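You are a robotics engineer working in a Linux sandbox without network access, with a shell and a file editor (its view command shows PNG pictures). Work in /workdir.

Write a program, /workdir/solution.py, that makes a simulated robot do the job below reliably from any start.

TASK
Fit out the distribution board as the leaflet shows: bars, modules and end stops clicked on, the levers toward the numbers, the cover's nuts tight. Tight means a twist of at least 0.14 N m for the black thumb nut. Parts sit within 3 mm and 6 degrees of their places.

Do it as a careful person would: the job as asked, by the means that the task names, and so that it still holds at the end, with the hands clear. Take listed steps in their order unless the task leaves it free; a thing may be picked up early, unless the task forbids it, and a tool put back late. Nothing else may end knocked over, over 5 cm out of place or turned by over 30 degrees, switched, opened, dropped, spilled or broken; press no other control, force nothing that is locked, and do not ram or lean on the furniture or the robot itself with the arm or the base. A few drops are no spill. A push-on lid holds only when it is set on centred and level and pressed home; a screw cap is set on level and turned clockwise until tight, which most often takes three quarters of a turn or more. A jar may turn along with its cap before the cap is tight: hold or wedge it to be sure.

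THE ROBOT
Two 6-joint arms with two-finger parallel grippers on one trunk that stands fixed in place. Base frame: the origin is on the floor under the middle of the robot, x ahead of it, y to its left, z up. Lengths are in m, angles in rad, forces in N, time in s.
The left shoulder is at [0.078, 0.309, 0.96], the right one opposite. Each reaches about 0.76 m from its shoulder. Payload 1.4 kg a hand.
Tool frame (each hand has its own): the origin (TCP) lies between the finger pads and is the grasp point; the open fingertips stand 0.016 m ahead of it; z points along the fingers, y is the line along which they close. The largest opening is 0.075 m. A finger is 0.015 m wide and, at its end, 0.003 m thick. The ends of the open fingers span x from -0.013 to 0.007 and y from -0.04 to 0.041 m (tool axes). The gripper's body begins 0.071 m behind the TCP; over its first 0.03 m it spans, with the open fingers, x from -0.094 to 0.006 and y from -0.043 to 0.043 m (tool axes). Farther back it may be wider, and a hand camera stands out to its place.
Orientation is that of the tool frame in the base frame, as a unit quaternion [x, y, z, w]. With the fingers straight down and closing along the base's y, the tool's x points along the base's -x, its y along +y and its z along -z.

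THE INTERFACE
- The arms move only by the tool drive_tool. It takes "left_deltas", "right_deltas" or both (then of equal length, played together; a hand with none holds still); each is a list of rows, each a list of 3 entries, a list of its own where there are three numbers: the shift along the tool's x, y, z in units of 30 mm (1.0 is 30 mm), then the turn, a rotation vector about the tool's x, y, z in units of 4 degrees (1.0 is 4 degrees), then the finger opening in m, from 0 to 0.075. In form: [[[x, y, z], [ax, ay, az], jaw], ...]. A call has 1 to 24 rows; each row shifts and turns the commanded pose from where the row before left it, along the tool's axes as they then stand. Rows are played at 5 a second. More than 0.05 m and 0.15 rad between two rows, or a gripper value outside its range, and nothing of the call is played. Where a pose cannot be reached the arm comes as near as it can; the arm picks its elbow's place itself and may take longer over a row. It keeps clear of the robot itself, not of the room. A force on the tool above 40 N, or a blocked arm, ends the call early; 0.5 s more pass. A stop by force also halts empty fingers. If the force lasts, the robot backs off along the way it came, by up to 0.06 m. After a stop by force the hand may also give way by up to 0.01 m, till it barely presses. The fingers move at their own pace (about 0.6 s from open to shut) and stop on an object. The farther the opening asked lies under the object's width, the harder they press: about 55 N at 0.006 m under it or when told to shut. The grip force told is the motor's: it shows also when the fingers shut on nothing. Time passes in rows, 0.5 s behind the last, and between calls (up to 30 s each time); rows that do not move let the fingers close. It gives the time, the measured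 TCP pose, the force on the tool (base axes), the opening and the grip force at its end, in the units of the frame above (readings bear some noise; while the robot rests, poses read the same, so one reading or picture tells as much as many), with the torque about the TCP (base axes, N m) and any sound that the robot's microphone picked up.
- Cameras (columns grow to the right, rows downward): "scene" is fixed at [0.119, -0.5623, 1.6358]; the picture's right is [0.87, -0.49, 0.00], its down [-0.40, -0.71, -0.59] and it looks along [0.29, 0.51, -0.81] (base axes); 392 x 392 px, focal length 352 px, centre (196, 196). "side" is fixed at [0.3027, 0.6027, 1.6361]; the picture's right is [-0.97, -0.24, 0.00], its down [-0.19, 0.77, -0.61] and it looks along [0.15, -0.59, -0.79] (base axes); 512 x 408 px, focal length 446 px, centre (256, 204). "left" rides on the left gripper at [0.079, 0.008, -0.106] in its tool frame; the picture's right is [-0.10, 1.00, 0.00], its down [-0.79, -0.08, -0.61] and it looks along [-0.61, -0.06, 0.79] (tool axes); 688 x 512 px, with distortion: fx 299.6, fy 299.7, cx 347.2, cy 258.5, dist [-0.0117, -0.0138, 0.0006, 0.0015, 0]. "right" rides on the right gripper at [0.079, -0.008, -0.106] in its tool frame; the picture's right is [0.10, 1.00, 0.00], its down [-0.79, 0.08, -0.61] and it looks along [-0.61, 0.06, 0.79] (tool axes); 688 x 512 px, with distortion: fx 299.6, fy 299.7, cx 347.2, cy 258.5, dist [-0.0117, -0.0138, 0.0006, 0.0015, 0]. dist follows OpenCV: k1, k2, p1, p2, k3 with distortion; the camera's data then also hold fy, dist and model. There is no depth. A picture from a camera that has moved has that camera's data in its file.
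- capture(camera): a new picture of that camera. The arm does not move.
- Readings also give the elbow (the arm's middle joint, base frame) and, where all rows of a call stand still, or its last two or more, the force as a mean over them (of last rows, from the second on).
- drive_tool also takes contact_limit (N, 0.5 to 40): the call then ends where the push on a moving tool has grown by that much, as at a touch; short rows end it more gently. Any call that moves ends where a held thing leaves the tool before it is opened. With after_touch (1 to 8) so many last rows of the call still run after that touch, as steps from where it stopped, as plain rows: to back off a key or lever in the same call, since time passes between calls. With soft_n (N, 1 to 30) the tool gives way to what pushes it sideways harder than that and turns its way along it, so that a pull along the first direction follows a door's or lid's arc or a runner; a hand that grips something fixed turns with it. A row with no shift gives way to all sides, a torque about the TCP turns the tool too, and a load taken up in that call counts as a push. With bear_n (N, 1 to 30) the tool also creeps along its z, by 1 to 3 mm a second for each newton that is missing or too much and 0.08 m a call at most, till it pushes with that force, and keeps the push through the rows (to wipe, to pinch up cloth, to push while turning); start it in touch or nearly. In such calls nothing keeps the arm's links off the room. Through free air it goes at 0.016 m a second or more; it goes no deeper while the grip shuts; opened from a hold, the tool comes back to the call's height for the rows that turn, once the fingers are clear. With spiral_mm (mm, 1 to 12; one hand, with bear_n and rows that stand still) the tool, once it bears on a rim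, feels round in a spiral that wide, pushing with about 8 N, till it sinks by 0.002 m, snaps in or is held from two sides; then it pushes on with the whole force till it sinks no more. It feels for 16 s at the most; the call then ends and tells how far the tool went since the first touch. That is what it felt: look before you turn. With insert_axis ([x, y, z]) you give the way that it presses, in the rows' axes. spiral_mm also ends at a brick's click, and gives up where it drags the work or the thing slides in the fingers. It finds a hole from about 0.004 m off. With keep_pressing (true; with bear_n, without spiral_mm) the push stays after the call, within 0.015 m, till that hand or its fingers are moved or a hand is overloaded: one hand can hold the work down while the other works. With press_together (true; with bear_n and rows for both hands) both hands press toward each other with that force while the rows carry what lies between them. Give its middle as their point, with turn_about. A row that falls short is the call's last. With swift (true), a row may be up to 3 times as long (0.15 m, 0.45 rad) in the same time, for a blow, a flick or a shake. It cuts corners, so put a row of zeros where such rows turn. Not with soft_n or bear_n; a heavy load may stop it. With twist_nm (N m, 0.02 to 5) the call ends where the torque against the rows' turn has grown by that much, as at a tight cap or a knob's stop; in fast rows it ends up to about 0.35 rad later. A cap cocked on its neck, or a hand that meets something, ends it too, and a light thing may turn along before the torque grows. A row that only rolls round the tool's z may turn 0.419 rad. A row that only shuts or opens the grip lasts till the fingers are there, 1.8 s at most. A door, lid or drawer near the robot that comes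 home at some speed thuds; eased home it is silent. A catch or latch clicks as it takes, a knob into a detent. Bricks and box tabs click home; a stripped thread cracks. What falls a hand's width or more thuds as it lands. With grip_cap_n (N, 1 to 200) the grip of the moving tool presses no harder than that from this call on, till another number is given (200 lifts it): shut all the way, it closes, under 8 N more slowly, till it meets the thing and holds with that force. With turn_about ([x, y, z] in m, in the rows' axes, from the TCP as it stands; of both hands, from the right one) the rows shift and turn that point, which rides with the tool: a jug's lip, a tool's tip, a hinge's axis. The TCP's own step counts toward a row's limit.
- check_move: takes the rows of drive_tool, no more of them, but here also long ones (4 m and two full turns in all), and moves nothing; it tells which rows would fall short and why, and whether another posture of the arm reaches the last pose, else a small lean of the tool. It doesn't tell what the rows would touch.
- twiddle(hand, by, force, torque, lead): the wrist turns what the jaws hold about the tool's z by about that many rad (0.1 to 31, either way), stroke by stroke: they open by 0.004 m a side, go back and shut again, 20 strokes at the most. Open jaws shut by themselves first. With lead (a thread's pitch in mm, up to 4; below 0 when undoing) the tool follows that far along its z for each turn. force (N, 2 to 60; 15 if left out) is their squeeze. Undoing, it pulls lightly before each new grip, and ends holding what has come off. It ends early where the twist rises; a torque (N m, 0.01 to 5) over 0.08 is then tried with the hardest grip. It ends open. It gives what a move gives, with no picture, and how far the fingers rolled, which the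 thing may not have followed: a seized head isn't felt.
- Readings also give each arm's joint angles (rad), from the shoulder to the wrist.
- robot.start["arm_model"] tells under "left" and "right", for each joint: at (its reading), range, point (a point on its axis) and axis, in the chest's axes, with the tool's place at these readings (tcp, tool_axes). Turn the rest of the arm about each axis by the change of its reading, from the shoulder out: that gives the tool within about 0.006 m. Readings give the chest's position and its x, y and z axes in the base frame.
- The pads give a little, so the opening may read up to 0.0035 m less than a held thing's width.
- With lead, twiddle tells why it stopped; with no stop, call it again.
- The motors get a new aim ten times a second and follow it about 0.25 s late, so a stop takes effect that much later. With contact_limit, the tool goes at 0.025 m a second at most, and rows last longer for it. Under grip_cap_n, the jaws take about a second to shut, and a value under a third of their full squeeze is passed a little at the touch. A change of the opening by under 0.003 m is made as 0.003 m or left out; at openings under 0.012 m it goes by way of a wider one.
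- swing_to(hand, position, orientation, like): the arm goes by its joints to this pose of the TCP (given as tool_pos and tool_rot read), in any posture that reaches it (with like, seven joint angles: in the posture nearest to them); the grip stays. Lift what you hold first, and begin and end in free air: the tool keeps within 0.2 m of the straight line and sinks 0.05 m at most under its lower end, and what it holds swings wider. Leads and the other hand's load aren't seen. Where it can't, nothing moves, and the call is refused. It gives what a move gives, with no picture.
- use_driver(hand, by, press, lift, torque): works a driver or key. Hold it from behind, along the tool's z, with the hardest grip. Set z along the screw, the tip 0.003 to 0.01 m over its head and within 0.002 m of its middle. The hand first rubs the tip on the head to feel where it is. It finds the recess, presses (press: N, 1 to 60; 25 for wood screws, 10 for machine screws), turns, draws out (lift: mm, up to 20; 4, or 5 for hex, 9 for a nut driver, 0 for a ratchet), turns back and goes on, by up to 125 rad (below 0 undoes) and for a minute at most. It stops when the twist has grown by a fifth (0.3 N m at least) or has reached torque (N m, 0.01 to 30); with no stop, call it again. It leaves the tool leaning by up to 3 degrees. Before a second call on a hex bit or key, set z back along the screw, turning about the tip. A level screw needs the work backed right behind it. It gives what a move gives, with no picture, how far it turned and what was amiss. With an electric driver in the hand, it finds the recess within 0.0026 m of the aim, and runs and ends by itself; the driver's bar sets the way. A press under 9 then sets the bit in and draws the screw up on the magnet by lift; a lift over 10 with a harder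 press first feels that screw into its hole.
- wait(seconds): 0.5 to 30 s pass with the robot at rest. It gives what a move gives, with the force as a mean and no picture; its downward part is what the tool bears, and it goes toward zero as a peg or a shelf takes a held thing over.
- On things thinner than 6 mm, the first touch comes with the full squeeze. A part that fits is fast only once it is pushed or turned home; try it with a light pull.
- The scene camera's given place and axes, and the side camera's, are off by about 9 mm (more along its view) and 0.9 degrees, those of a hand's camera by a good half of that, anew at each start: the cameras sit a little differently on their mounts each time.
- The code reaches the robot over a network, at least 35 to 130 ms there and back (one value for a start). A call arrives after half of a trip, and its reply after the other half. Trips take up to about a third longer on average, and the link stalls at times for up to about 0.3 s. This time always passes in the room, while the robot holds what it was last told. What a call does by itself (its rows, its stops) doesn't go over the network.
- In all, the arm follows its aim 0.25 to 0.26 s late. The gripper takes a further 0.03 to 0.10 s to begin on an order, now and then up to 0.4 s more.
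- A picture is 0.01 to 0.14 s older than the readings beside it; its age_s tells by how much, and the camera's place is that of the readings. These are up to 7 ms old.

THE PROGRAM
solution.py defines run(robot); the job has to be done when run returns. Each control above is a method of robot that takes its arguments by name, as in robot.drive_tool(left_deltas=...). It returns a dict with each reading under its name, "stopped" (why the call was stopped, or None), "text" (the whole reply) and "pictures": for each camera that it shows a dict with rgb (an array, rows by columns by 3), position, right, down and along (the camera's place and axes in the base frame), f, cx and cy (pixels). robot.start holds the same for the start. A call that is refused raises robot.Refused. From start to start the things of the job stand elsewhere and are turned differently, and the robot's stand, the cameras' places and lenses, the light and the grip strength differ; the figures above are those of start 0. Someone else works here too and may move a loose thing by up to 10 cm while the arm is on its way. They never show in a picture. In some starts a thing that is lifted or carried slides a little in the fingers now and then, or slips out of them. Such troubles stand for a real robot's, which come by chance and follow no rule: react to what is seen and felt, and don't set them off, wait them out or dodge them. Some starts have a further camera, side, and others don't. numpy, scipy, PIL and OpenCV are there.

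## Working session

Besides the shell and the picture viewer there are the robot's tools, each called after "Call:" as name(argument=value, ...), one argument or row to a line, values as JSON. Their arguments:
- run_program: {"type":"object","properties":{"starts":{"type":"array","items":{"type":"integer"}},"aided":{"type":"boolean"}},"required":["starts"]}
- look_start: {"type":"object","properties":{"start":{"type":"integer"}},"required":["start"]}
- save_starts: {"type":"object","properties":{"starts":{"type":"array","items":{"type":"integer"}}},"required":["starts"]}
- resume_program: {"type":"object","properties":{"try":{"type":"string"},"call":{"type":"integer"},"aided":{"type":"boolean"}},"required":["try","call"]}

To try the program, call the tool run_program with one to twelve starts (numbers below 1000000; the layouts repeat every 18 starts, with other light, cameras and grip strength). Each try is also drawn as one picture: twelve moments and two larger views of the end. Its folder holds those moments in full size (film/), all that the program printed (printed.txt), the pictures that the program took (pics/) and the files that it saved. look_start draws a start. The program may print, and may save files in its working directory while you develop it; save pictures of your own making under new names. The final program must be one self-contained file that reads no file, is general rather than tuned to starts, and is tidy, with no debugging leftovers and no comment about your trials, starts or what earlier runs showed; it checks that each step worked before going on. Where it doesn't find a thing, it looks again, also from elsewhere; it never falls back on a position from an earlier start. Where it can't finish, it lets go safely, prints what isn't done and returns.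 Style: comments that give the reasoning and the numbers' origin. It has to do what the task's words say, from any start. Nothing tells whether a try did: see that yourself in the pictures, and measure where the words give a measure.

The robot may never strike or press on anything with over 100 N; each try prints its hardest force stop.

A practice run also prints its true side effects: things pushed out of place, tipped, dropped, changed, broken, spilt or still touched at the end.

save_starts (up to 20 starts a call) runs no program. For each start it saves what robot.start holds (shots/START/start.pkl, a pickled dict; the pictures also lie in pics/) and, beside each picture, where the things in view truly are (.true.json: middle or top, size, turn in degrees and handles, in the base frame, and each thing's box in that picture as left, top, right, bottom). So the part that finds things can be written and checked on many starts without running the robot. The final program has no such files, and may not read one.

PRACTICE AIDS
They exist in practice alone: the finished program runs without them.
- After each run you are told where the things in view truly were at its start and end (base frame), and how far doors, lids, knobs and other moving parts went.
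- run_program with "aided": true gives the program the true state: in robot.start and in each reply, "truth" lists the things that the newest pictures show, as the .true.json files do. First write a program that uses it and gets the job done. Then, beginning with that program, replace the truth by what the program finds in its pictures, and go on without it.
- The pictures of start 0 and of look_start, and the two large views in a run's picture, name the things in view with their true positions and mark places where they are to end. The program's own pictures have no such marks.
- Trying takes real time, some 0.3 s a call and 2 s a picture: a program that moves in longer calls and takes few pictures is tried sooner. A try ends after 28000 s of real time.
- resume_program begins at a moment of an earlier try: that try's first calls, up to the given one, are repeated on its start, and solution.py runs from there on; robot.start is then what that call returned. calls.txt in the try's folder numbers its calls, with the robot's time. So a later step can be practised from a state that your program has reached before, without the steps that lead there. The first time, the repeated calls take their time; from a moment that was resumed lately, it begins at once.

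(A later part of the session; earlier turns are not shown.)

View /workdir/tmp/a.png

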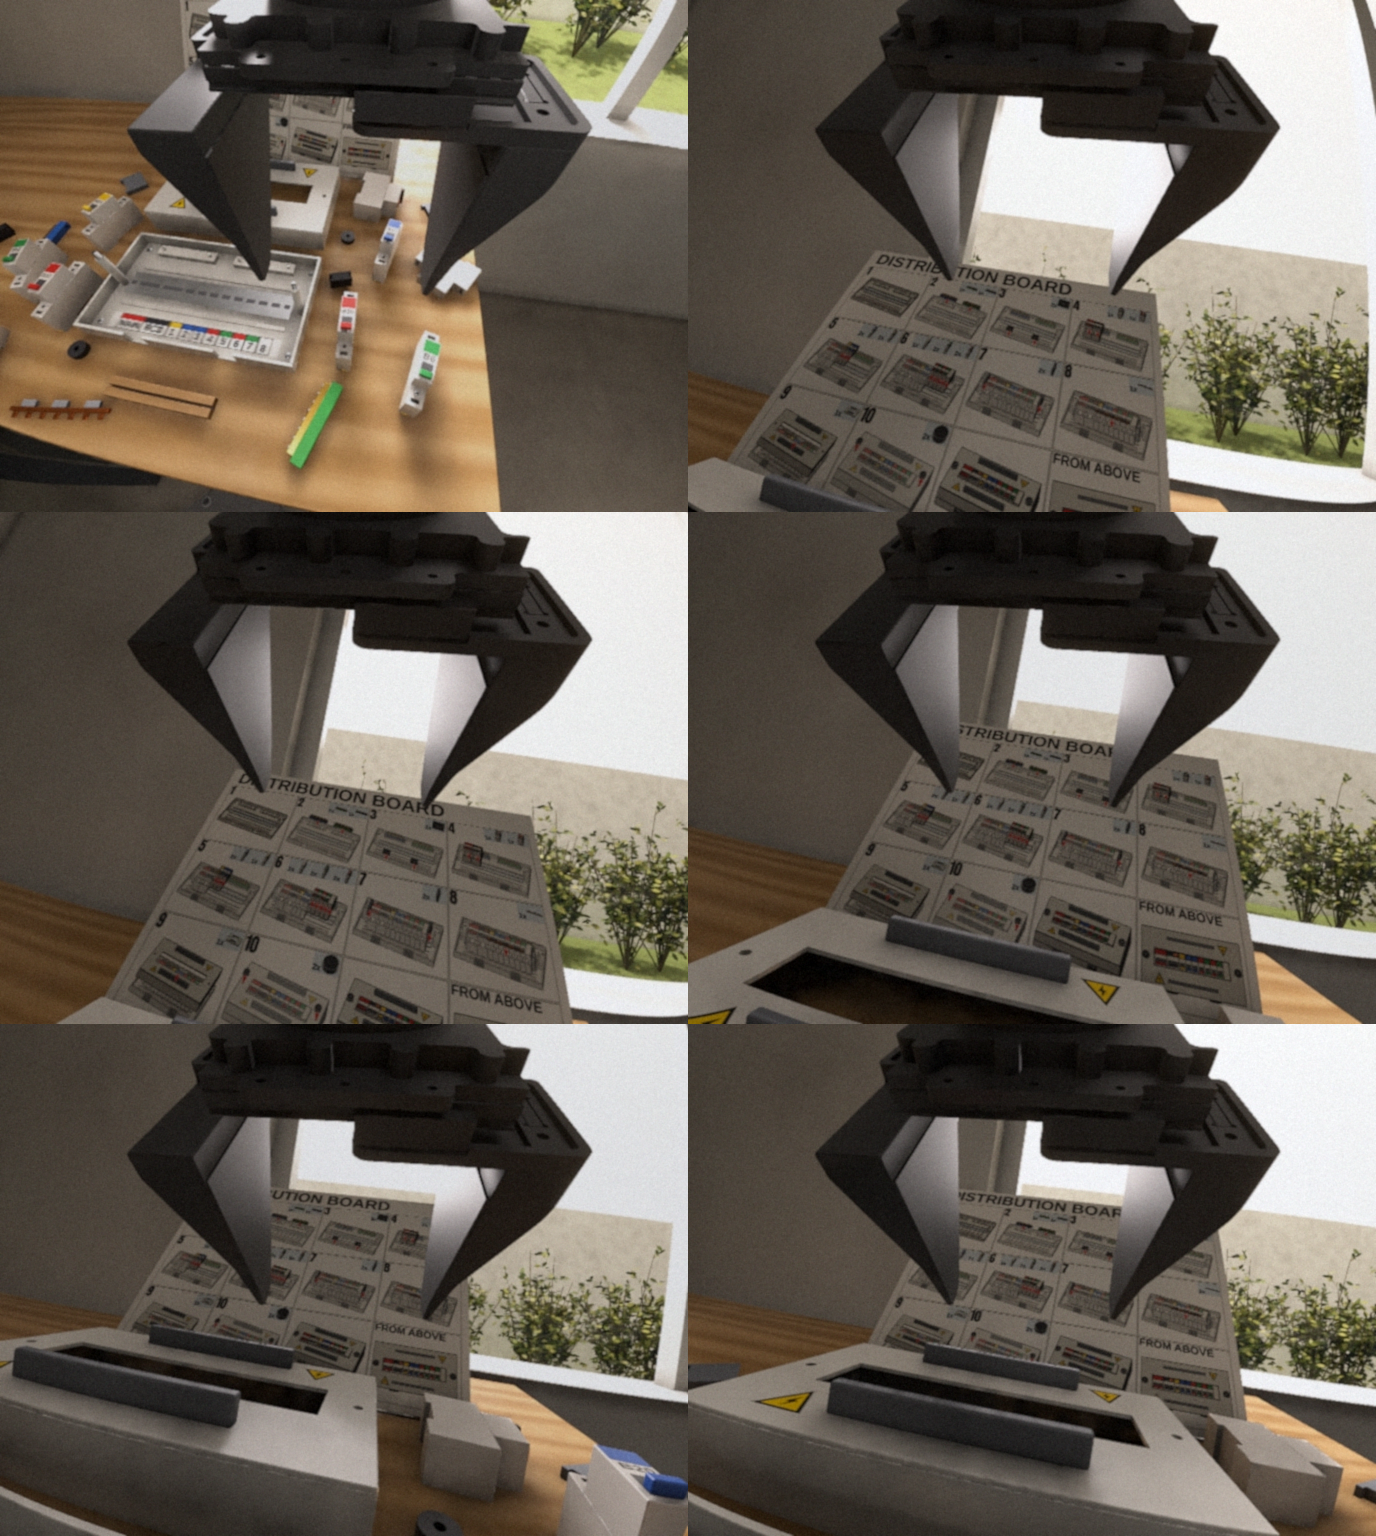

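```bash
cd /workdir; cat > dev/kin0.py <<'E'
import numpy as np,pickle
from scipy.spatial.transform import Rotation as Rot
np.set_printoptions(precision=4,suppress=True,linewidth=160)
def zero_model(m):
    idx=[0,1,3,4,5,6]
    at=np.array(m['at'])[idx]; P=np.array(m['point'])[idx]; A=np.array(m['axis'])[idx]; A/=np.linalg.norm(A,axis=1)[:,None]
    tcp=np.array(m['tcp']); R=np.array(m['tool_axes']).T
    tgt=np.array([0,0,np.pi/2,np.pi/2,np.pi/2,0])
    for i in range(6):
        Q=Rot.from_rotvec(A[i]*(tgt[i]-at[i])).as_matrix()
        P[i+1:]=(P[i+1:]-P[i])@Q.T+P[i]; A[i+1:]=A[i+1:]@Q.T; tcp=Q@(tcp-P[i])+P[i]; R=Q@R
    return P,A,tcp,R
if __name__=='__main__':
  for s in (0,1,7):
    d=pickle.load(open(f'shots/{s}/start.pkl','rb'))
    for h in ('left','right'):
        P,A,t,R=zero_model(d['arm_model'][h]); print(s,h); print(np.hstack([P,A])); print(t,R.ravel())
  for s in range(18):
    d=pickle.load(open(f'shots/{s}/start.pkl','rb'))
    p=d['pictures']['right']
    R=Rot.from_quat(d['right_tool_rot']).as_matrix()
    print(s,d['chest position'],d['left_tool_pos'],d['right_tool_pos'],p['f'],p['cx'],p['cy'],p['dist'][:2],p['rgb'].shape,R.T@(p['position']-d['right_tool_pos']),d['pictures']['scene']['rgb'].shape)
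  d=pickle.load(open(f'shots/0/start.pkl','rb'))
  def ray(c,u,v):
    p=d['pictures'][c]; r=p['along']+(u-p['cx'])/p['f']*p['right']+(v-p['cy'])/p['f']*p['down']; return p['position'],r
  def onz(c,u,v,z=0.74):
    o,r=ray(c,u,v); return o+r*(z-o[2])/r[2]
  print(onz('scene',258.25,134.25),onz('scene',336.25,221.25),onz('side',99.4,244.9))
  o,r=ray('side',95.7,40.9); print(o+r*(-0.23-o[1])/r[1])
E
python3 dev/kin0.py
```

```text
0 left
[[ 0.06    0.3    -0.0409  0.      0.     -1.    ]
 [ 0.08    0.3     0.     -0.      1.      0.    ]
 [ 0.08    0.3     0.264  -0.      1.      0.    ]
 [ 0.325   0.3     0.324  -0.      1.      0.    ]
 [ 0.3645  0.3     0.25    1.      0.      0.0001]
 [ 0.325   0.3     0.2147 -0.0001 -0.0001  1.    ]]
[0.2811 0.3    0.0837] [-1.     -0.0001  0.0001 -0.0001  1.      0.0001 -0.      0.0001 -1.    ]
0 right
[[ 0.06   -0.3    -0.0409  0.      0.      1.    ]
 [ 0.08   -0.3     0.     -0.0001  1.      0.    ]
 [ 0.08   -0.3     0.264  -0.0001  1.     -0.    ]
 [ 0.325  -0.3     0.324  -0.0001  1.      0.    ]
 [ 0.3645 -0.3     0.25   -1.     -0.0001 -0.0001]
 [ 0.325  -0.3     0.2147  0.0001  0.0001 -1.    ]]
[ 0.281  -0.3     0.0837] [-1.     -0.      0.0001  0.      1.      0.0001 -0.0001  0.0001 -1.    ]
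1 left
[[ 0.06    0.3    -0.0409  0.      0.     -1.    ]
 [ 0.08    0.3    -0.      0.      1.      0.    ]
 [ 0.08    0.2999  0.264   0.      1.      0.    ]
 [ 0.325   0.2999  0.3239  0.      1.     -0.    ]
 [ 0.3645  0.2999  0.25    1.     -0.     -0.    ]
 [ 0.325   0.3     0.2146  0.      0.      1.    ]]
[0.281  0.3    0.0837] [-1.      0.0001 -0.      0.0001  1.     -0.     -0.     -0.     -1.    ]
1 right
[[ 0.06   -0.3    -0.0409  0.      0.      1.    ]
 [ 0.08   -0.3     0.     -0.      1.      0.    ]
 [ 0.08   -0.3     0.264  -0.      1.      0.    ]
 [ 0.325  -0.2999  0.324  -0.      1.     -0.    ]
 [ 0.3645 -0.3     0.2501 -1.     -0.     -0.    ]
 [ 0.3249 -0.3     0.2147  0.0001  0.0001 -1.    ]]
[ 0.281  -0.2999  0.0837] [-1.      0.      0.0001  0.0001  1.      0.0001 -0.      0.0001 -1.    ]
7 left
[[ 0.06    0.3    -0.0409  0.      0.     -1.    ]
 [ 0.08    0.3    -0.     -0.      1.      0.    ]
 [ 0.08    0.3     0.264  -0.      1.      0.    ]
 [ 0.325   0.3     0.324  -0.      1.      0.    ]
 [ 0.3645  0.3     0.2499  1.      0.0001 -0.0002]
 [ 0.3249  0.3     0.2147  0.0002  0.      1.    ]]
[0.281  0.3    0.0837] [-1.     -0.     -0.0002  0.      1.     -0.      0.0001 -0.     -1.    ]
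7 right
[[ 0.06   -0.3    -0.0409  0.      0.      1.    ]
 [ 0.08   -0.3    -0.      0.      1.      0.    ]
 [ 0.08   -0.3     0.264   0.      1.      0.    ]
 [ 0.3249 -0.3     0.324   0.      1.      0.    ]
 [ 0.3645 -0.3     0.25   -1.      0.0001 -0.0002]
 [ 0.325  -0.3     0.2147  0.0002 -0.0001 -1.    ]]
[ 0.281  -0.3     0.0837] [-1.     -0.0001  0.0002 -0.0001  1.     -0.0001 -0.0002 -0.0001 -1.    ]
0 [-0.0, 0.0001, 0.96] [0.2795, 0.4421, 0.988] [0.2448, -0.4847, 0.9889] 299.6 347.2 258.5 [-0.0117 -0.0138] (512, 688, 3) [ 0.0799 -0.008  -0.1053] (392, 392, 3)
1 [-0.0001, -0.0001, 0.9599] [0.2942, 0.4149, 0.9874] [0.3029, -0.2518, 0.9898] 299.6 347.2 258.5 [-0.0117 -0.0138] (512, 688, 3) [ 0.079  -0.0074 -0.1053] (392, 392, 3)
2 [-0.0001, -0.0, 0.9599] [0.307, 0.131, 0.9904] [0.2982, -0.1479, 0.9904] 299.6 347.2 258.5 [-0.0117 -0.0138] (512, 688, 3) [ 0.0796 -0.0073 -0.1056] (392, 392, 3)
3 [0.0, 0.0, 0.96] [0.3021, 0.3959, 0.9884] [0.321, -0.2295, 0.9902] 299.6 347.2 258.5 [-0.0117 -0.0138] (512, 688, 3) [ 0.0791 -0.0073 -0.1048] (392, 392, 3)
4 [-0.0001, -0.0, 0.9601] [0.2927, 0.418, 0.9886] [0.3276, -0.2203, 0.9901] 299.6 347.2 258.5 [-0.0117 -0.0138] (512, 688, 3) [ 0.0797 -0.0082 -0.1052] (392, 392, 3)
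5 [0.0001, 0.0, 0.9602] [0.3149, 0.1103, 0.9915] [0.2415, -0.4888, 1.022] 299.6 347.2 258.5 [-0.0117 -0.0138] (512, 688, 3) [ 0.0812 -0.0085 -0.1036] (392, 392, 3)
6 [0.0001, -0.0, 0.9601] [0.3058, 0.1354, 0.9908] [0.2601, -0.4655, 0.9881] 299.6 347.2 258.5 [-0.0117 -0.0138] (512, 688, 3) [ 0.0798 -0.0073 -0.1051] (392, 392, 3)
7 [-0.0002, -0.0002, 0.96] [0.2814, 0.4291, 0.9864] [0.339, -0.2063, 0.9908] 299.6 347.2 258.5 [-0.0117 -0.0138] (512, 688, 3) [ 0.0789 -0.0075 -0.1054] (392, 392, 3)
8 [-0.0001, -0.0, 0.9601] [0.2705, 0.4527, 1.0275] [0.256, -0.4748, 0.9886] 299.6 347.2 258.5 [-0.0117 -0.0138] (512, 688, 3) [ 0.0798 -0.0073 -0.1052] (392, 392, 3)
9 [0.0, 0.0, 0.96] [0.2849, 0.4224, 1.0137] [0.2942, -0.1567, 0.9903] 299.6 347.2 258.5 [-0.0117 -0.0138] (512, 688, 3) [ 0.0794 -0.0082 -0.1051] (392, 392, 3)
10 [-0.0, 0.0, 0.9601] [0.2761, 0.4383, 0.9872] [0.333, -0.2129, 0.9908] 299.6 347.2 258.5 [-0.0117 -0.0138] (512, 688, 3) [ 0.0797 -0.0075 -0.1052] (392, 392, 3)
11 [0.0001, -0.0001, 0.9601] [0.2648, 0.0647, 0.9911] [0.3227, -0.2248, 0.9904] 299.6 347.2 258.5 [-0.0117 -0.0138] (512, 688, 3) [ 0.0793 -0.0079 -0.1052] (392, 392, 3)
12 [-0.0001, 0.0, 0.9599] [0.318, 0.1105, 0.9904] [0.3261, -0.2219, 0.9904] 299.6 347.2 258.5 [-0.0117 -0.0138] (512, 688, 3) [ 0.0792 -0.0081 -0.1054] (392, 392, 3)
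13 [0.0001, -0.0001, 0.96] [0.2796, 0.4348, 0.9876] [0.3291, -0.2163, 0.9902] 299.6 347.2 258.5 [-0.0117 -0.0138] (512, 688, 3) [ 0.079  -0.0078 -0.1052] (392, 392, 3)
14 [0.0002, 0.0001, 0.9598] [0.3165, 0.1125, 0.9902] [0.2537, -0.4775, 0.987] 299.6 347.2 258.5 [-0.0117 -0.0138] (512, 688, 3) [ 0.0802 -0.0076 -0.1055] (392, 392, 3)
15 [0.0001, -0.0001, 0.96] [0.3162, 0.1157, 0.9907] [0.3116, -0.1188, 0.9907] 299.6 347.2 258.5 [-0.0117 -0.0138] (512, 688, 3) [ 0.079  -0.0078 -0.105 ] (392, 392, 3)
16 [-0.0, 0.0, 0.9598] [0.3007, 0.1485, 0.9902] [0.3051, -0.1311, 0.9907] 299.6 347.2 258.5 [-0.0117 -0.0138] (512, 688, 3) [ 0.0792 -0.0078 -0.1051] (392, 392, 3)
17 [-0.0001, 0.0, 0.9601] [0.2635, 0.0841, 0.99] [0.3201, -0.2307, 0.9903] 299.6 347.2 258.5 [-0.0117 -0.0138] (512, 688, 3) [ 0.079  -0.0078 -0.1049] (392, 392, 3)
[0.7683 0.1349 0.74  ] [ 0.7578 -0.282   0.74  ] [0.8002 0.138  0.74  ]
[ 0.8999 -0.23    1.0368]
```

```bash
cd /workdir; cat > dev/kin.py <<'E'
import numpy as np
from scipy.spatial.transform import Rotation as Rot
np.set_printoptions(precision=4,suppress=True,linewidth=170)
DOWN=np.diag([-1.,1,-1])
def rz(a): c,s=np.cos(a),np.sin(a); return np.array([[c,-s,0],[s,c,0],[0,0,1.]])
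def ry(a): c,s=np.cos(a),np.sin(a); return np.array([[c,0,s],[0,1.,0],[-s,0,c]])
def rx(a): c,s=np.cos(a),np.sin(a); return np.array([[1.,0,0],[0,c,-s],[0,s,c]])
D=np.pi/180
LO=np.array([-2.583,-1.536,0.035,-1.536,0.035,-2.059]); HI=np.array([3.019,2.059,3.054,1.536,3.107,2.059])
L1=0.264; L2=np.hypot(0.245,0.06); A2=np.arctan2(0.06,0.245)
WT=np.array([-0.044,0,-0.1663])
def fk(h,q):
    s=1 if h=='right' else -1
    R=rz(s*q[0]); p=np.array([0.06,-0.3*s,0.96])+R@[0.02,0,0]
    R=R@ry(q[1]); p=p+R@[0,0,L1]
    R=R@ry(q[2]-np.pi/2); p=p+R@[0.245,0,0.06]
    R=R@ry(q[3]-np.pi/2); p=p+R@[0,0,-0.074]
    R=R@rx(-s*(q[4]-np.pi/2))@rz(-s*q[5])@DOWN
    return p-R@WT,R
def ik(h,p,R):
    s=1 if h=='right' else -1
    W=p+R@WT-[0.06,-0.3*s,0.96]
    a=np.arctan2(W[1],W[0]); M=rz(-a)@R@DOWN
    b=np.arcsin(np.clip(-M[1,2],-1,1)); pit=np.arctan2(M[0,2],M[2,2]); c=np.arctan2(M[1,0],M[1,1])
    x=np.hypot(W[0],W[1])-0.02+0.074*np.sin(pit); z=W[2]+0.074*np.cos(pit)
    d=np.hypot(x,z); ce=(d*d-L1*L1-L2*L2)/(2*L1*L2)
    e=np.arccos(np.clip(ce,-1,1))
    q2=np.arctan2(x,z)-np.arctan2(L2*np.sin(e),L1+L2*np.cos(e))
    q3=e+A2
    q4=pit+np.pi-q2-q3
    return np.array([s*a,q2,q3,q4,np.pi/2-s*b,-s*c]),L1+L2-d
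def margin(h,p,R):
    q,slack=ik(h,p,R)
    return min((q-LO).min(),(HI-q).min(),slack*10)
E
cat > tmp/t.py <<'E'
import sys; sys.path.insert(0,'dev')
from kin import *
import pickle
for s in (0,2):
  d=pickle.load(open(f'shots/{s}/start.pkl','rb'))
  for h in ('left','right'):
    q=np.delete(d[h+'_joint angles'],2); p,R=fk(h,q)
    print(q,p-d[h+'_tool_pos'],Rot.from_matrix(R).as_quat(),d[h+'_tool_rot'],ik(h,p,R))
# reach map: for each place, the least tilt (about base y) with yaw 0
for z in (0.76,0.80,0.86,0.92):
  print('z',z)
  for x in (0.3,0.4,0.45,0.5,0.55,0.6,0.68,0.75):
    row=[]
    for y in (-0.45,-0.3,-0.2,-0.15,-0.1,-0.05,0,0.05,0.1,0.15):
        ok=[t for t in range(-40,90,2) if margin('right',np.array([x,y,z]),ry(-t*D)@DOWN)>0.08]
        row.append('%3d..%2d'%(ok[0],ok[-1]) if ok else '   -   ')
    print(x,' '.join(row))
E
python3 tmp/t.py
```

```text
[-0.49   0.105  1.684  1.354  1.58  -0.485] [ 0. -0.  0.] [-0.0025  1.      0.0037 -0.0028] [-0.003, 1.0, 0.003, -0.003] (array([-0.49 ,  0.105,  1.684,  1.354,  1.58 , -0.485]), np.float64(0.12870228162022074))
[-0.668  0.079  1.709  1.349  1.588 -0.665] [0.0003 0.0004 0.0001] [ 0.0015  1.     -0.0082 -0.0035] [0.003, 1.0, -0.009, -0.003] (array([-0.668,  0.079,  1.709,  1.349,  1.588, -0.665]), np.float64(0.13299361588136188))
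[0.522 0.236 1.518 1.375 1.56  0.517] [-0.0001 -0.0002  0.0001] [ 0.0025  1.     -0.0078  0.0028] [0.003, 1.0, -0.008, 0.003] (array([0.522, 0.236, 1.518, 1.375, 1.56 , 0.517]), np.float64(0.10177233384990336))
[0.49  0.176 1.59  1.365 1.559 0.485] [-0.0001  0.0004  0.0004] [-0.0025  1.      0.0077  0.0019] [-0.003, 1.0, 0.007, 0.002] (array([0.49 , 0.176, 1.59 , 1.365, 1.559, 0.485]), np.float64(0.1131132800547881))
z 0.76
0.3 -40..66 -40..38 -40..48 -40..66 -40..74 -38..80 -34..84 -26..86 -14..88   4..88
0.4 -26..68 -30..60 -28..64 -26..68 -24..72 -18..78 -12..82  -2..86  10..88  26..88
0.45 -16..72 -20..66 -18..68 -16..72 -12..74  -6..80   2..84  10..88  22..88  38..88
0.5  -4..74 -10..70  -8..72  -4..74   0..78   6..82  14..86  22..88  34..88  48..88
0.55   8..80   2..76   6..78   8..80  12..82  18..86  24..88  34..88  44..88  60..88
0.6  20..84  14..82  16..82  20..84  24..88  30..88  36..88  46..88  58..88    -   
0.68  38..88  34..88  36..88  38..88  44..88  50..88  58..88  72..88    -       -   
0.75  60..88  52..88  56..88  60..88  66..88    -       -       -       -       -   
z 0.8
0.3 -40..66 -40..40 -40..50 -40..66 -38..76 -36..82 -30..84 -24..86 -12..88   6..88
0.4 -24..72 -26..66 -26..68 -24..72 -20..76 -16..80 -10..84   0..88  12..88  28..88
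0.45 -14..74 -18..70 -16..72 -14..74 -10..78  -6..82   2..86  12..88  24..88  38..88
0.5  -2..78  -8..74  -6..76  -2..78   2..82   8..84  14..88  24..88  34..88  48..88
0.55  10..82   4..78   6..80  10..82  14..86  18..88  26..88  34..88  46..88  60..88
0.6  20..88  16..84  18..86  20..88  24..88  30..88  38..88  46..88  58..88  78..88
0.68  40..88  34..88  36..88  40..88  44..88  50..88  58..88  70..88    -       -   
0.75  60..88  52..88  56..88  60..88  66..88  76..88    -       -       -       -   
z 0.86
0.3 -34..70 -36..50 -36..58 -34..70 -30..82 -28..84 -22..86 -16..88  -6..88  12..88
0.4 -16..78 -20..72 -18..76 -16..78 -14..82 -10..84  -4..88   4..88  18..88  34..88
0.45  -8..82 -12..78 -10..78  -8..82  -6..84  -2..86   6..88  16..88  28..88  42..88
0.5   0..84  -4..80  -2..82   0..84   6..86  12..88  18..88  28..88  38..88  52..88
0.55  12..88   8..84  10..86  12..88  16..88  22..88  30..88  38..88  48..88  62..88
0.6  24..88  18..88  22..88  24..88  28..88  34..88  40..88  48..88  60..88  76..88
0.68  42..88  38..88  40..88  42..88  46..88  52..88  60..88  70..88    -       -   
0.75  60..88  54..88  58..88  60..88  66..88  74..88    -       -       -       -   
z 0.92
0.3 -22..78 -24..64 -22..70 -22..78 -20..88 -16..88 -12..88  -4..88   6..88  24..88
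0.4  -8..86 -12..78 -10..86  -8..86  -6..88  -2..88   4..88  12..88  26..88  42..88
0.45  -2..88  -4..86  -4..86  -2..88   2..88   6..88  14..88  24..88  36..88  50..88
0.5   6..88   2..88   4..88   6..88  10..88  16..88  24..88  34..88  44..88  58..88
0.55  18..88  12..88  14..88  18..88  22..88  28..88  34..88  44..88  54..88  66..88
0.6  28..88  24..88  26..88  28..88  32..88  38..88  44..88  54..88  64..88  78..88
0.68  46..88  42..88  44..88  46..88  50..88  56..88  64..88  72..88    -       -   
0.75  64..88  58..88  60..88  64..88  68..88  76..88    -       -       -       -   
```

```bash
cd /workdir; cat > dev/arm0.py <<'E'
from kin import *
import pickle
class Arm:
    def __init__(s,robot,h):
        s.robot=robot; s.h=h; s.read(robot.start); s.cp=s.p.copy(); s.cR=s.R.copy(); s.jaw=0.075; s.log=[]
    def read(s,r):
        s.r=r; s.p=np.array(r[s.h+'_tool_pos']); s.R=Rot.from_quat(r[s.h+'_tool_rot']).as_matrix(); s.q=np.delete(r[s.h+'_joint angles'],2); s.f=np.array(r[s.h+'_contact_force']); s.w=r[s.h+'_gripper_width']
    def say(s,r,tag=''):
        extra=[l for l in r['text'].split('\n') if not l.startswith(('left_','right_','chest','time_s','truth')) and 'joints allow' not in l]
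        print(tag,s.h,'t %.1f'%r['time_s'],'p',np.round(s.p,4),'err mm',np.round((s.p-s.cp)*1e3,1),'deg',np.round(np.degrees(Rot.from_matrix(s.R@s.cR.T).as_rotvec()),1),'f',s.f,'w',s.w,r['stopped'] or '',extra or '')
    def swing(s,p,R):
        q,_=ik(s.h,np.array(p),R)
        r=s.robot.swing_to(hand=s.h,position=list(map(float,p)),orientation=Rot.from_matrix(R).as_quat().tolist(),like=np.insert(q,2,0).tolist())
        s.read(r); s.cp=np.array(p,float); s.cR=R; s.say(r,'swing'); return r
    def go(s,p,R=None,jaw=None,step=0.03,astep=0.12,hold=0,**kw):
        if jaw is not None: s.jaw=jaw
        if R is None: R=s.cR
        p=np.array(p,float)
        p0,R0=(s.cp,s.cR)
        rv=Rot.from_matrix(R0.T@R).as_rotvec()
        n=int(max(1,np.ceil(np.linalg.norm(p-p0)/step),np.ceil(np.linalg.norm(rv)/astep)))
        rows=[];Rk=R0
        for i in range(n):
            rows.append([(Rk.T@(p-p0)/n/0.03).tolist(),(np.degrees(rv)/n/4).tolist(),s.jaw])
            Rk=Rk@Rot.from_rotvec(rv/n).as_matrix()
        rows+=[[[0,0,0],[0,0,0],s.jaw]]*hold
        for i in range(0,len(rows),24):
            r=s.robot.drive_tool(**{s.h+'_deltas':rows[i:i+24]},**kw); s.read(r)
            if r['stopped']: break
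        s.cp=p; s.cR=R; s.say(r,'go')
        return r
    def snap(s):
        r=s.robot.capture(camera=s.h); s.log.append(dict(h=s.h,p=s.p,R=s.R,q=s.q,w=s.w,pic=r['pictures'][s.h])); return r['pictures'][s.h]
def frame(z,xhint):
    z=np.array(z,float); z/=np.linalg.norm(z); x=np.array(xhint,float); x=x-z*(x@z); x/=np.linalg.norm(x)
    return np.column_stack([x,np.cross(z,x),z])
E
cat > tmp/t.py <<'E'
import sys; sys.path.insert(0,'dev')
from arm0 import *
# leaflet plane
b=np.array([0.785,0,0.74]); up=np.array([0.115,0,0.297]); up/=np.linalg.norm(up); n=np.array([-up[2],0,up[0]])
out=[]
for v in (0.25,0.16,0.07):
  for y in (0.085,-0.01,-0.10,-0.195):
    T=b+up*v+[0,y,0]; best=None
    for h in ('left','right'):
      for tilt in range(55,100,5):
        for yaw in range(-30,31,10):
          for roll in (0,-45,45,-90,90):
            R=rz(yaw*D)@ry(-tilt*D)@DOWN@rz(roll*D)
            for dist in (0.15,0.16,0.17,0.18,0.2,0.22,0.25):
              for a in (15,25):
                dirn=R@np.array([-np.sin(a*D),0,np.cos(a*D)])
                c=T-dirn*dist; p=c-R@[0.079,0,-0.106]
                tips=[p+R@[0,k*0.04,0.016] for k in(-1,1)]
                if min((t-b)@n for t in tips)<0.035 or c[2]<0.86 or min(t[2] for t in tips)<0.85 or (p+R@[-0.094,0,-0.09])[2]<0.87: continue
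                if margin(h,p,R)<0.08: continue
                sc=dist/(-dirn@n)**1.5
                if best is None or sc<best[0]: best=(round(sc,3),h,p.round(3).tolist(),yaw,tilt,roll)
    print(best); out.append(best)
pickle.dump(out,open('tmp/views.pkl','wb'))
E
python3 tmp/t.py
```

```text
(np.float64(0.201), 'left', [0.808, 0.117, 0.979], 0, 85, -90)
(np.float64(0.228), 'right', [0.776, -0.05, 0.992], 10, 80, 90)
(np.float64(0.201), 'right', [0.808, -0.132, 0.979], 0, 85, 90)
(np.float64(0.191), 'right', [0.81, -0.227, 0.991], 0, 75, 90)
(np.float64(0.179), 'left', [0.788, 0.12, 0.909], 0, 70, -90)
(np.float64(0.183), 'right', [0.784, -0.053, 0.907], 10, 75, 90)
(np.float64(0.179), 'right', [0.788, -0.135, 0.909], 0, 70, 90)
(np.float64(0.179), 'right', [0.788, -0.23, 0.909], 0, 70, 90)
(np.float64(0.227), 'left', [0.73, 0.099, 0.878], -10, 60, 0)
(np.float64(0.251), 'right', [0.708, -0.038, 0.891], 10, 55, 45)
(np.float64(0.222), 'right', [0.729, -0.1, 0.878], 0, 60, 0)
(np.float64(0.22), 'right', [0.736, -0.195, 0.884], 0, 55, 0)
```

```bash
cd /workdir; cat > solution.py <<'E'
import sys; sys.path.insert(0,'/workdir/dev')
from arm0 import *
def run(robot):
    A={h:Arm(robot,h) for h in ('left','right')}
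    V=pickle.load(open('/workdir/tmp/views.pkl','rb'))
    for h in ('right','left'):
        a=A[h]; s=1 if h=='left' else -1
        a.swing([0.55,0.2*s,1.02],ry(-60*D)@DOWN)
        for _,hh,p,yaw,tilt,roll in V:
            if hh!=h: continue
            R=rz(yaw*D)@ry(-tilt*D)@DOWN@rz(roll*D)
            a.swing(np.array(p)+[-0.05,0,0.04],R)
            a.go(np.array(p)+[0,0,0.005],R,hold=2); a.snap()
            a.go(np.array(p)+[-0.05,0,0.04],R)
        a.swing([0.55,0.2*s,1.02],ry(-60*D)@DOWN)
        a.swing([0.3,0.45*s,0.99],ry(-10*D)@DOWN)
    pickle.dump(A['right'].log+A['left'].log,open('log.pkl','wb'))
E
```

```text
(no output)
```

Call:
run_program(
  starts=[0],
)

```text
start 0: the program ran to its end; ended at 57 s after 54 calls; force stops 0; side effects: none; picture: runs/004_start0/film.png
truly, at the start (base frame, m): black cable entry middle [0.532, 0.367, 0.751], turned 145.0 degrees; black cable entry middle [0.541, -0.219, 0.751], turned 108.0 degrees; copper busbar middle [0.313, 0.073, 0.743], turned 101.0 degrees; board cover middle [0.676, -0.035, 0.771], turned -90.0 degrees; wide red main switch middle [0.365, 0.316, 0.758], turned -139.0 degrees; wide black leakage breaker middle [0.715, -0.26, 0.758], turned -85.0 degrees; yellow band breaker middle [0.575, 0.161, 0.778], turned -102.0 degrees; blue band breaker middle [0.343, 0.208, 0.778], turned -68.0 degrees; blue band breaker middle [0.594, -0.281, 0.778], turned -103.0 degrees; red band breaker middle [0.461, -0.242, 0.778], turned -87.0 degrees; green band breaker middle [0.472, 0.216, 0.778], turned -72.0 degrees; red band breaker middle [0.443, 0.141, 0.778], turned -90.0 degrees; green band breaker middle [0.424, -0.332, 0.778], turned -103.0 degrees; plain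 blank module middle [0.581, -0.366, 0.749], turned 35.0 degrees; grey end stop middle [0.691, 0.212, 0.745], turned -42.0 degrees; black thumb nut middle [0.381, 0.091, 0.747], turned 96.0 degrees
truly, at the end (base frame, m): black cable entry middle [0.532, 0.367, 0.751], turned 145.0 degrees; black cable entry middle [0.541, -0.219, 0.751], turned 108.0 degrees; copper busbar middle [0.313, 0.073, 0.743], turned 101.0 degrees; board cover middle [0.676, -0.035, 0.771], turned -90.0 degrees; wide red main switch middle [0.365, 0.316, 0.758], turned -139.0 degrees; wide black leakage breaker middle [0.715, -0.26, 0.758], turned -85.0 degrees; yellow band breaker middle [0.575, 0.161, 0.778], turned -102.0 degrees; blue band breaker middle [0.343, 0.208, 0.778], turned -68.0 degrees; blue band breaker middle [0.594, -0.281, 0.778], turned -103.0 degrees; red band breaker middle [0.461, -0.242, 0.778], turned -87.0 degrees; green band breaker middle [0.472, 0.216, 0.778], turned -72.0 degrees; red band breaker middle [0.443, 0.141, 0.778], turned -90.0 degrees; green band breaker middle [0.424, -0.332, 0.778], turned -103.0 degrees; plain blank module middle [0.581, -0.366, 0.749], turned 35.0 degrees; grey end stop middle [0.691, 0.212, 0.745], turned -42.0 degrees; black thumb nut middle [0.381, 0.091, 0.747], turned 96.0 degrees
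 0.0749  
go right t 29.6 p [ 0.6572 -0.0399  0.9207] err mm [ -0.8  -1.9 -10.3] deg [-0.6  1.1  0.3] f [12.1  4.5  1. ] w 0.0749  
swing right t 30.7 p [ 0.6778 -0.0943  0.9243] err mm [-1.2  5.7  6.3] deg [ 0.7 -0.3  0.6] f [7.3 4.4 1. ] w 0.0749  
go right t 32.4 p [ 0.7277 -0.0976  0.8911] err mm [-1.3  2.4  8.1] deg [ 0.6 -1.3 -0.6] f [-11.7  -3.6  -0.3] w 0.0749  
go right t 33.7 p [ 0.6798 -0.1029  0.9076] err mm [  0.8  -2.9 -10.4] deg [-0.4  1.   0.2] f [15.1  5.6 -0.9] w 0.0749  
swing right t 34.7 p [ 0.6886 -0.1995  0.9135] err mm [  2.6  -4.5 -10.5] deg [-0.1  0.4 -1. ] f [14.7  2.3 -1.2] w 0.0749  
go right t 36.3 p [ 0.7375 -0.1925  0.898 ] err mm [1.5 2.5 9. ] deg [ 0.2 -1.1 -0.4] f [-12.5  -1.9  -0.8] w 0.0749  
go right t 37.7 p [ 0.6856 -0.1971  0.9156] err mm [-0.4 -2.1 -8.4] deg [-0.3  1.1 -0. ] f [12.9  2.3  1. ] w 0.0749  
swing right t 38.9 p [ 0.5521 -0.2009  1.0203] err mm [ 2.1 -0.9  0.3] deg [0.1 0.2 0.6] f [5.5 0.  2. ] w 0.0749  
swing right t 40.3 p [ 0.2997 -0.4506  0.9851] err mm [-0.3 -0.6 -4.9] deg [-0.2  0.7 -0.5] f [ 0.8  0.8 -2.1] w 0.0749  
swing left t 41.6 p [0.5508 0.1972 1.029 ] err mm [ 0.8 -2.8  9. ] deg [-0.2 -1.  -0.8] f [-1.2 -0.2  2.1] w 0.0749  
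swing left t 43.0 p [0.7545 0.1136 1.0199] err mm [-3.5 -3.4  0.9] deg [ 0.4  0.7 -0.8] f [-15.2   3.7   1. ] w 0.0749  
go left t 44.6 p [0.8071 0.1147 0.9908] err mm [-0.9 -2.3  6.8] deg [ 0.1 -0.4  0.2] f [-10.3   1.7   0.7] w 0.0749  
go left t 46.0 p [0.7588 0.119  1.0123] err mm [ 0.8  2.  -6.7] deg [ 0.3  0.4 -0.2] f [13.2 -2.7 -0.9] w 0.0749  
swing left t 46.9 p [0.7397 0.1218 0.9389] err mm [  1.7   1.8 -10.1] deg [0.4 0.1 0.3] f [13.1 -2.7 -1.2] w 0.0749  
go left t 48.5 p [0.7864 0.1189 0.9196] err mm [-1.6 -1.1  5.6] deg [-0.1 -0.6  0.3] f [-11.8   1.6   0.1] w 0.0749  
go left t 49.9 p [0.7399 0.1245 0.9412] err mm [ 1.9  4.5 -7.8] deg [0.2 0.6 0. ] f [ 6.7 -0.8 -2.5] w 0.0749  
swing left t 51.2 p [0.6793 0.1038 0.9007] err mm [ -0.7   4.8 -17.3] deg [0.7 1.3 0.7] f [-6.9  3.4 -3.6] w 0.0749  
go left t 52.9 p [0.7296 0.0982 0.8868] err mm [-0.4 -0.8  3.8] deg [ 0.  -0.2  0.5] f [-11.6   2.6  -0.7] w 0.0749  
go left t 54.2 p [0.6799 0.098  0.9116] err mm [-0.1 -1.  -6.4] deg [ 0.3  0.6 -0.6] f [13.5 -4.6  0.8] w 0.0749  
swing left t 55.5 p [0.5545 0.1958 1.0268] err mm [ 4.5 -4.2  6.8] deg [-0.2 -1.6 -1. ] f [ 2.6 -1.3  1.1] w 0.0749  
swing left t 56.9 p [0.299  0.4503 0.9838] err mm [-1.   0.3 -6.2] deg [0.1 1.4 0.5] f [ 2.3  0.3 -1.7] w 0.0749
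```

```bash
cd /workdir; cat > tmp/t.py <<'E'
import sys; sys.path.insert(0,'dev')
from arm0 import *
import cv2
L=pickle.load(open('runs/004_start0/log.pkl','rb'))
b=np.array([0.785,0,0.74]); up=np.array([0.115,0,0.297]); up/=np.linalg.norm(up)
V=pickle.load(open('tmp/views.pkl','rb'))
tg=[(v,y) for v in (0.25,0.16,0.07) for y in (0.085,-0.01,-0.10,-0.195)]
order=[i for i in range(12) if V[i][1]=='right']+[i for i in range(12) if V[i][1]=='left']
ims={}
for l,i in zip(L,order):
    p=l['pic']; v,y=tg[i]
    g=(np.arange(640)-320)*0.00025
    P=b+up*(v-g[:,None,None])+np.array([0,1,0])*(y-g[None,:,None])
    Q=P-p['position']; z=Q@p['along']; xn=Q@p['right']/z; yn=Q@p['down']/z; r2=xn**2+yn**2; k=1+p['dist'][0]*r2+p['dist'][1]*r2**2
    im=cv2.remap(p['rgb'][...,::-1],(xn*k*p['f']+p['cx']).astype('f4'),(yn*k*p['f']+p['cy']).astype('f4'),cv2.INTER_CUBIC)
    im=np.clip(im*(230/np.percentile(im[200:440,200:440],95)),0,255).astype('u1')
    ims[i]=im
cv2.imwrite('tmp/a.png',np.vstack([np.hstack([ims[3*r+c] for c in range(3)]) for r in range(2)]))
cv2.imwrite('tmp/b.png',np.vstack([np.hstack([ims[3*r+c] for c in range(3)]) for r in range(2,4)]))
E
python3 tmp/t.py
```

```text
(no output)
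```

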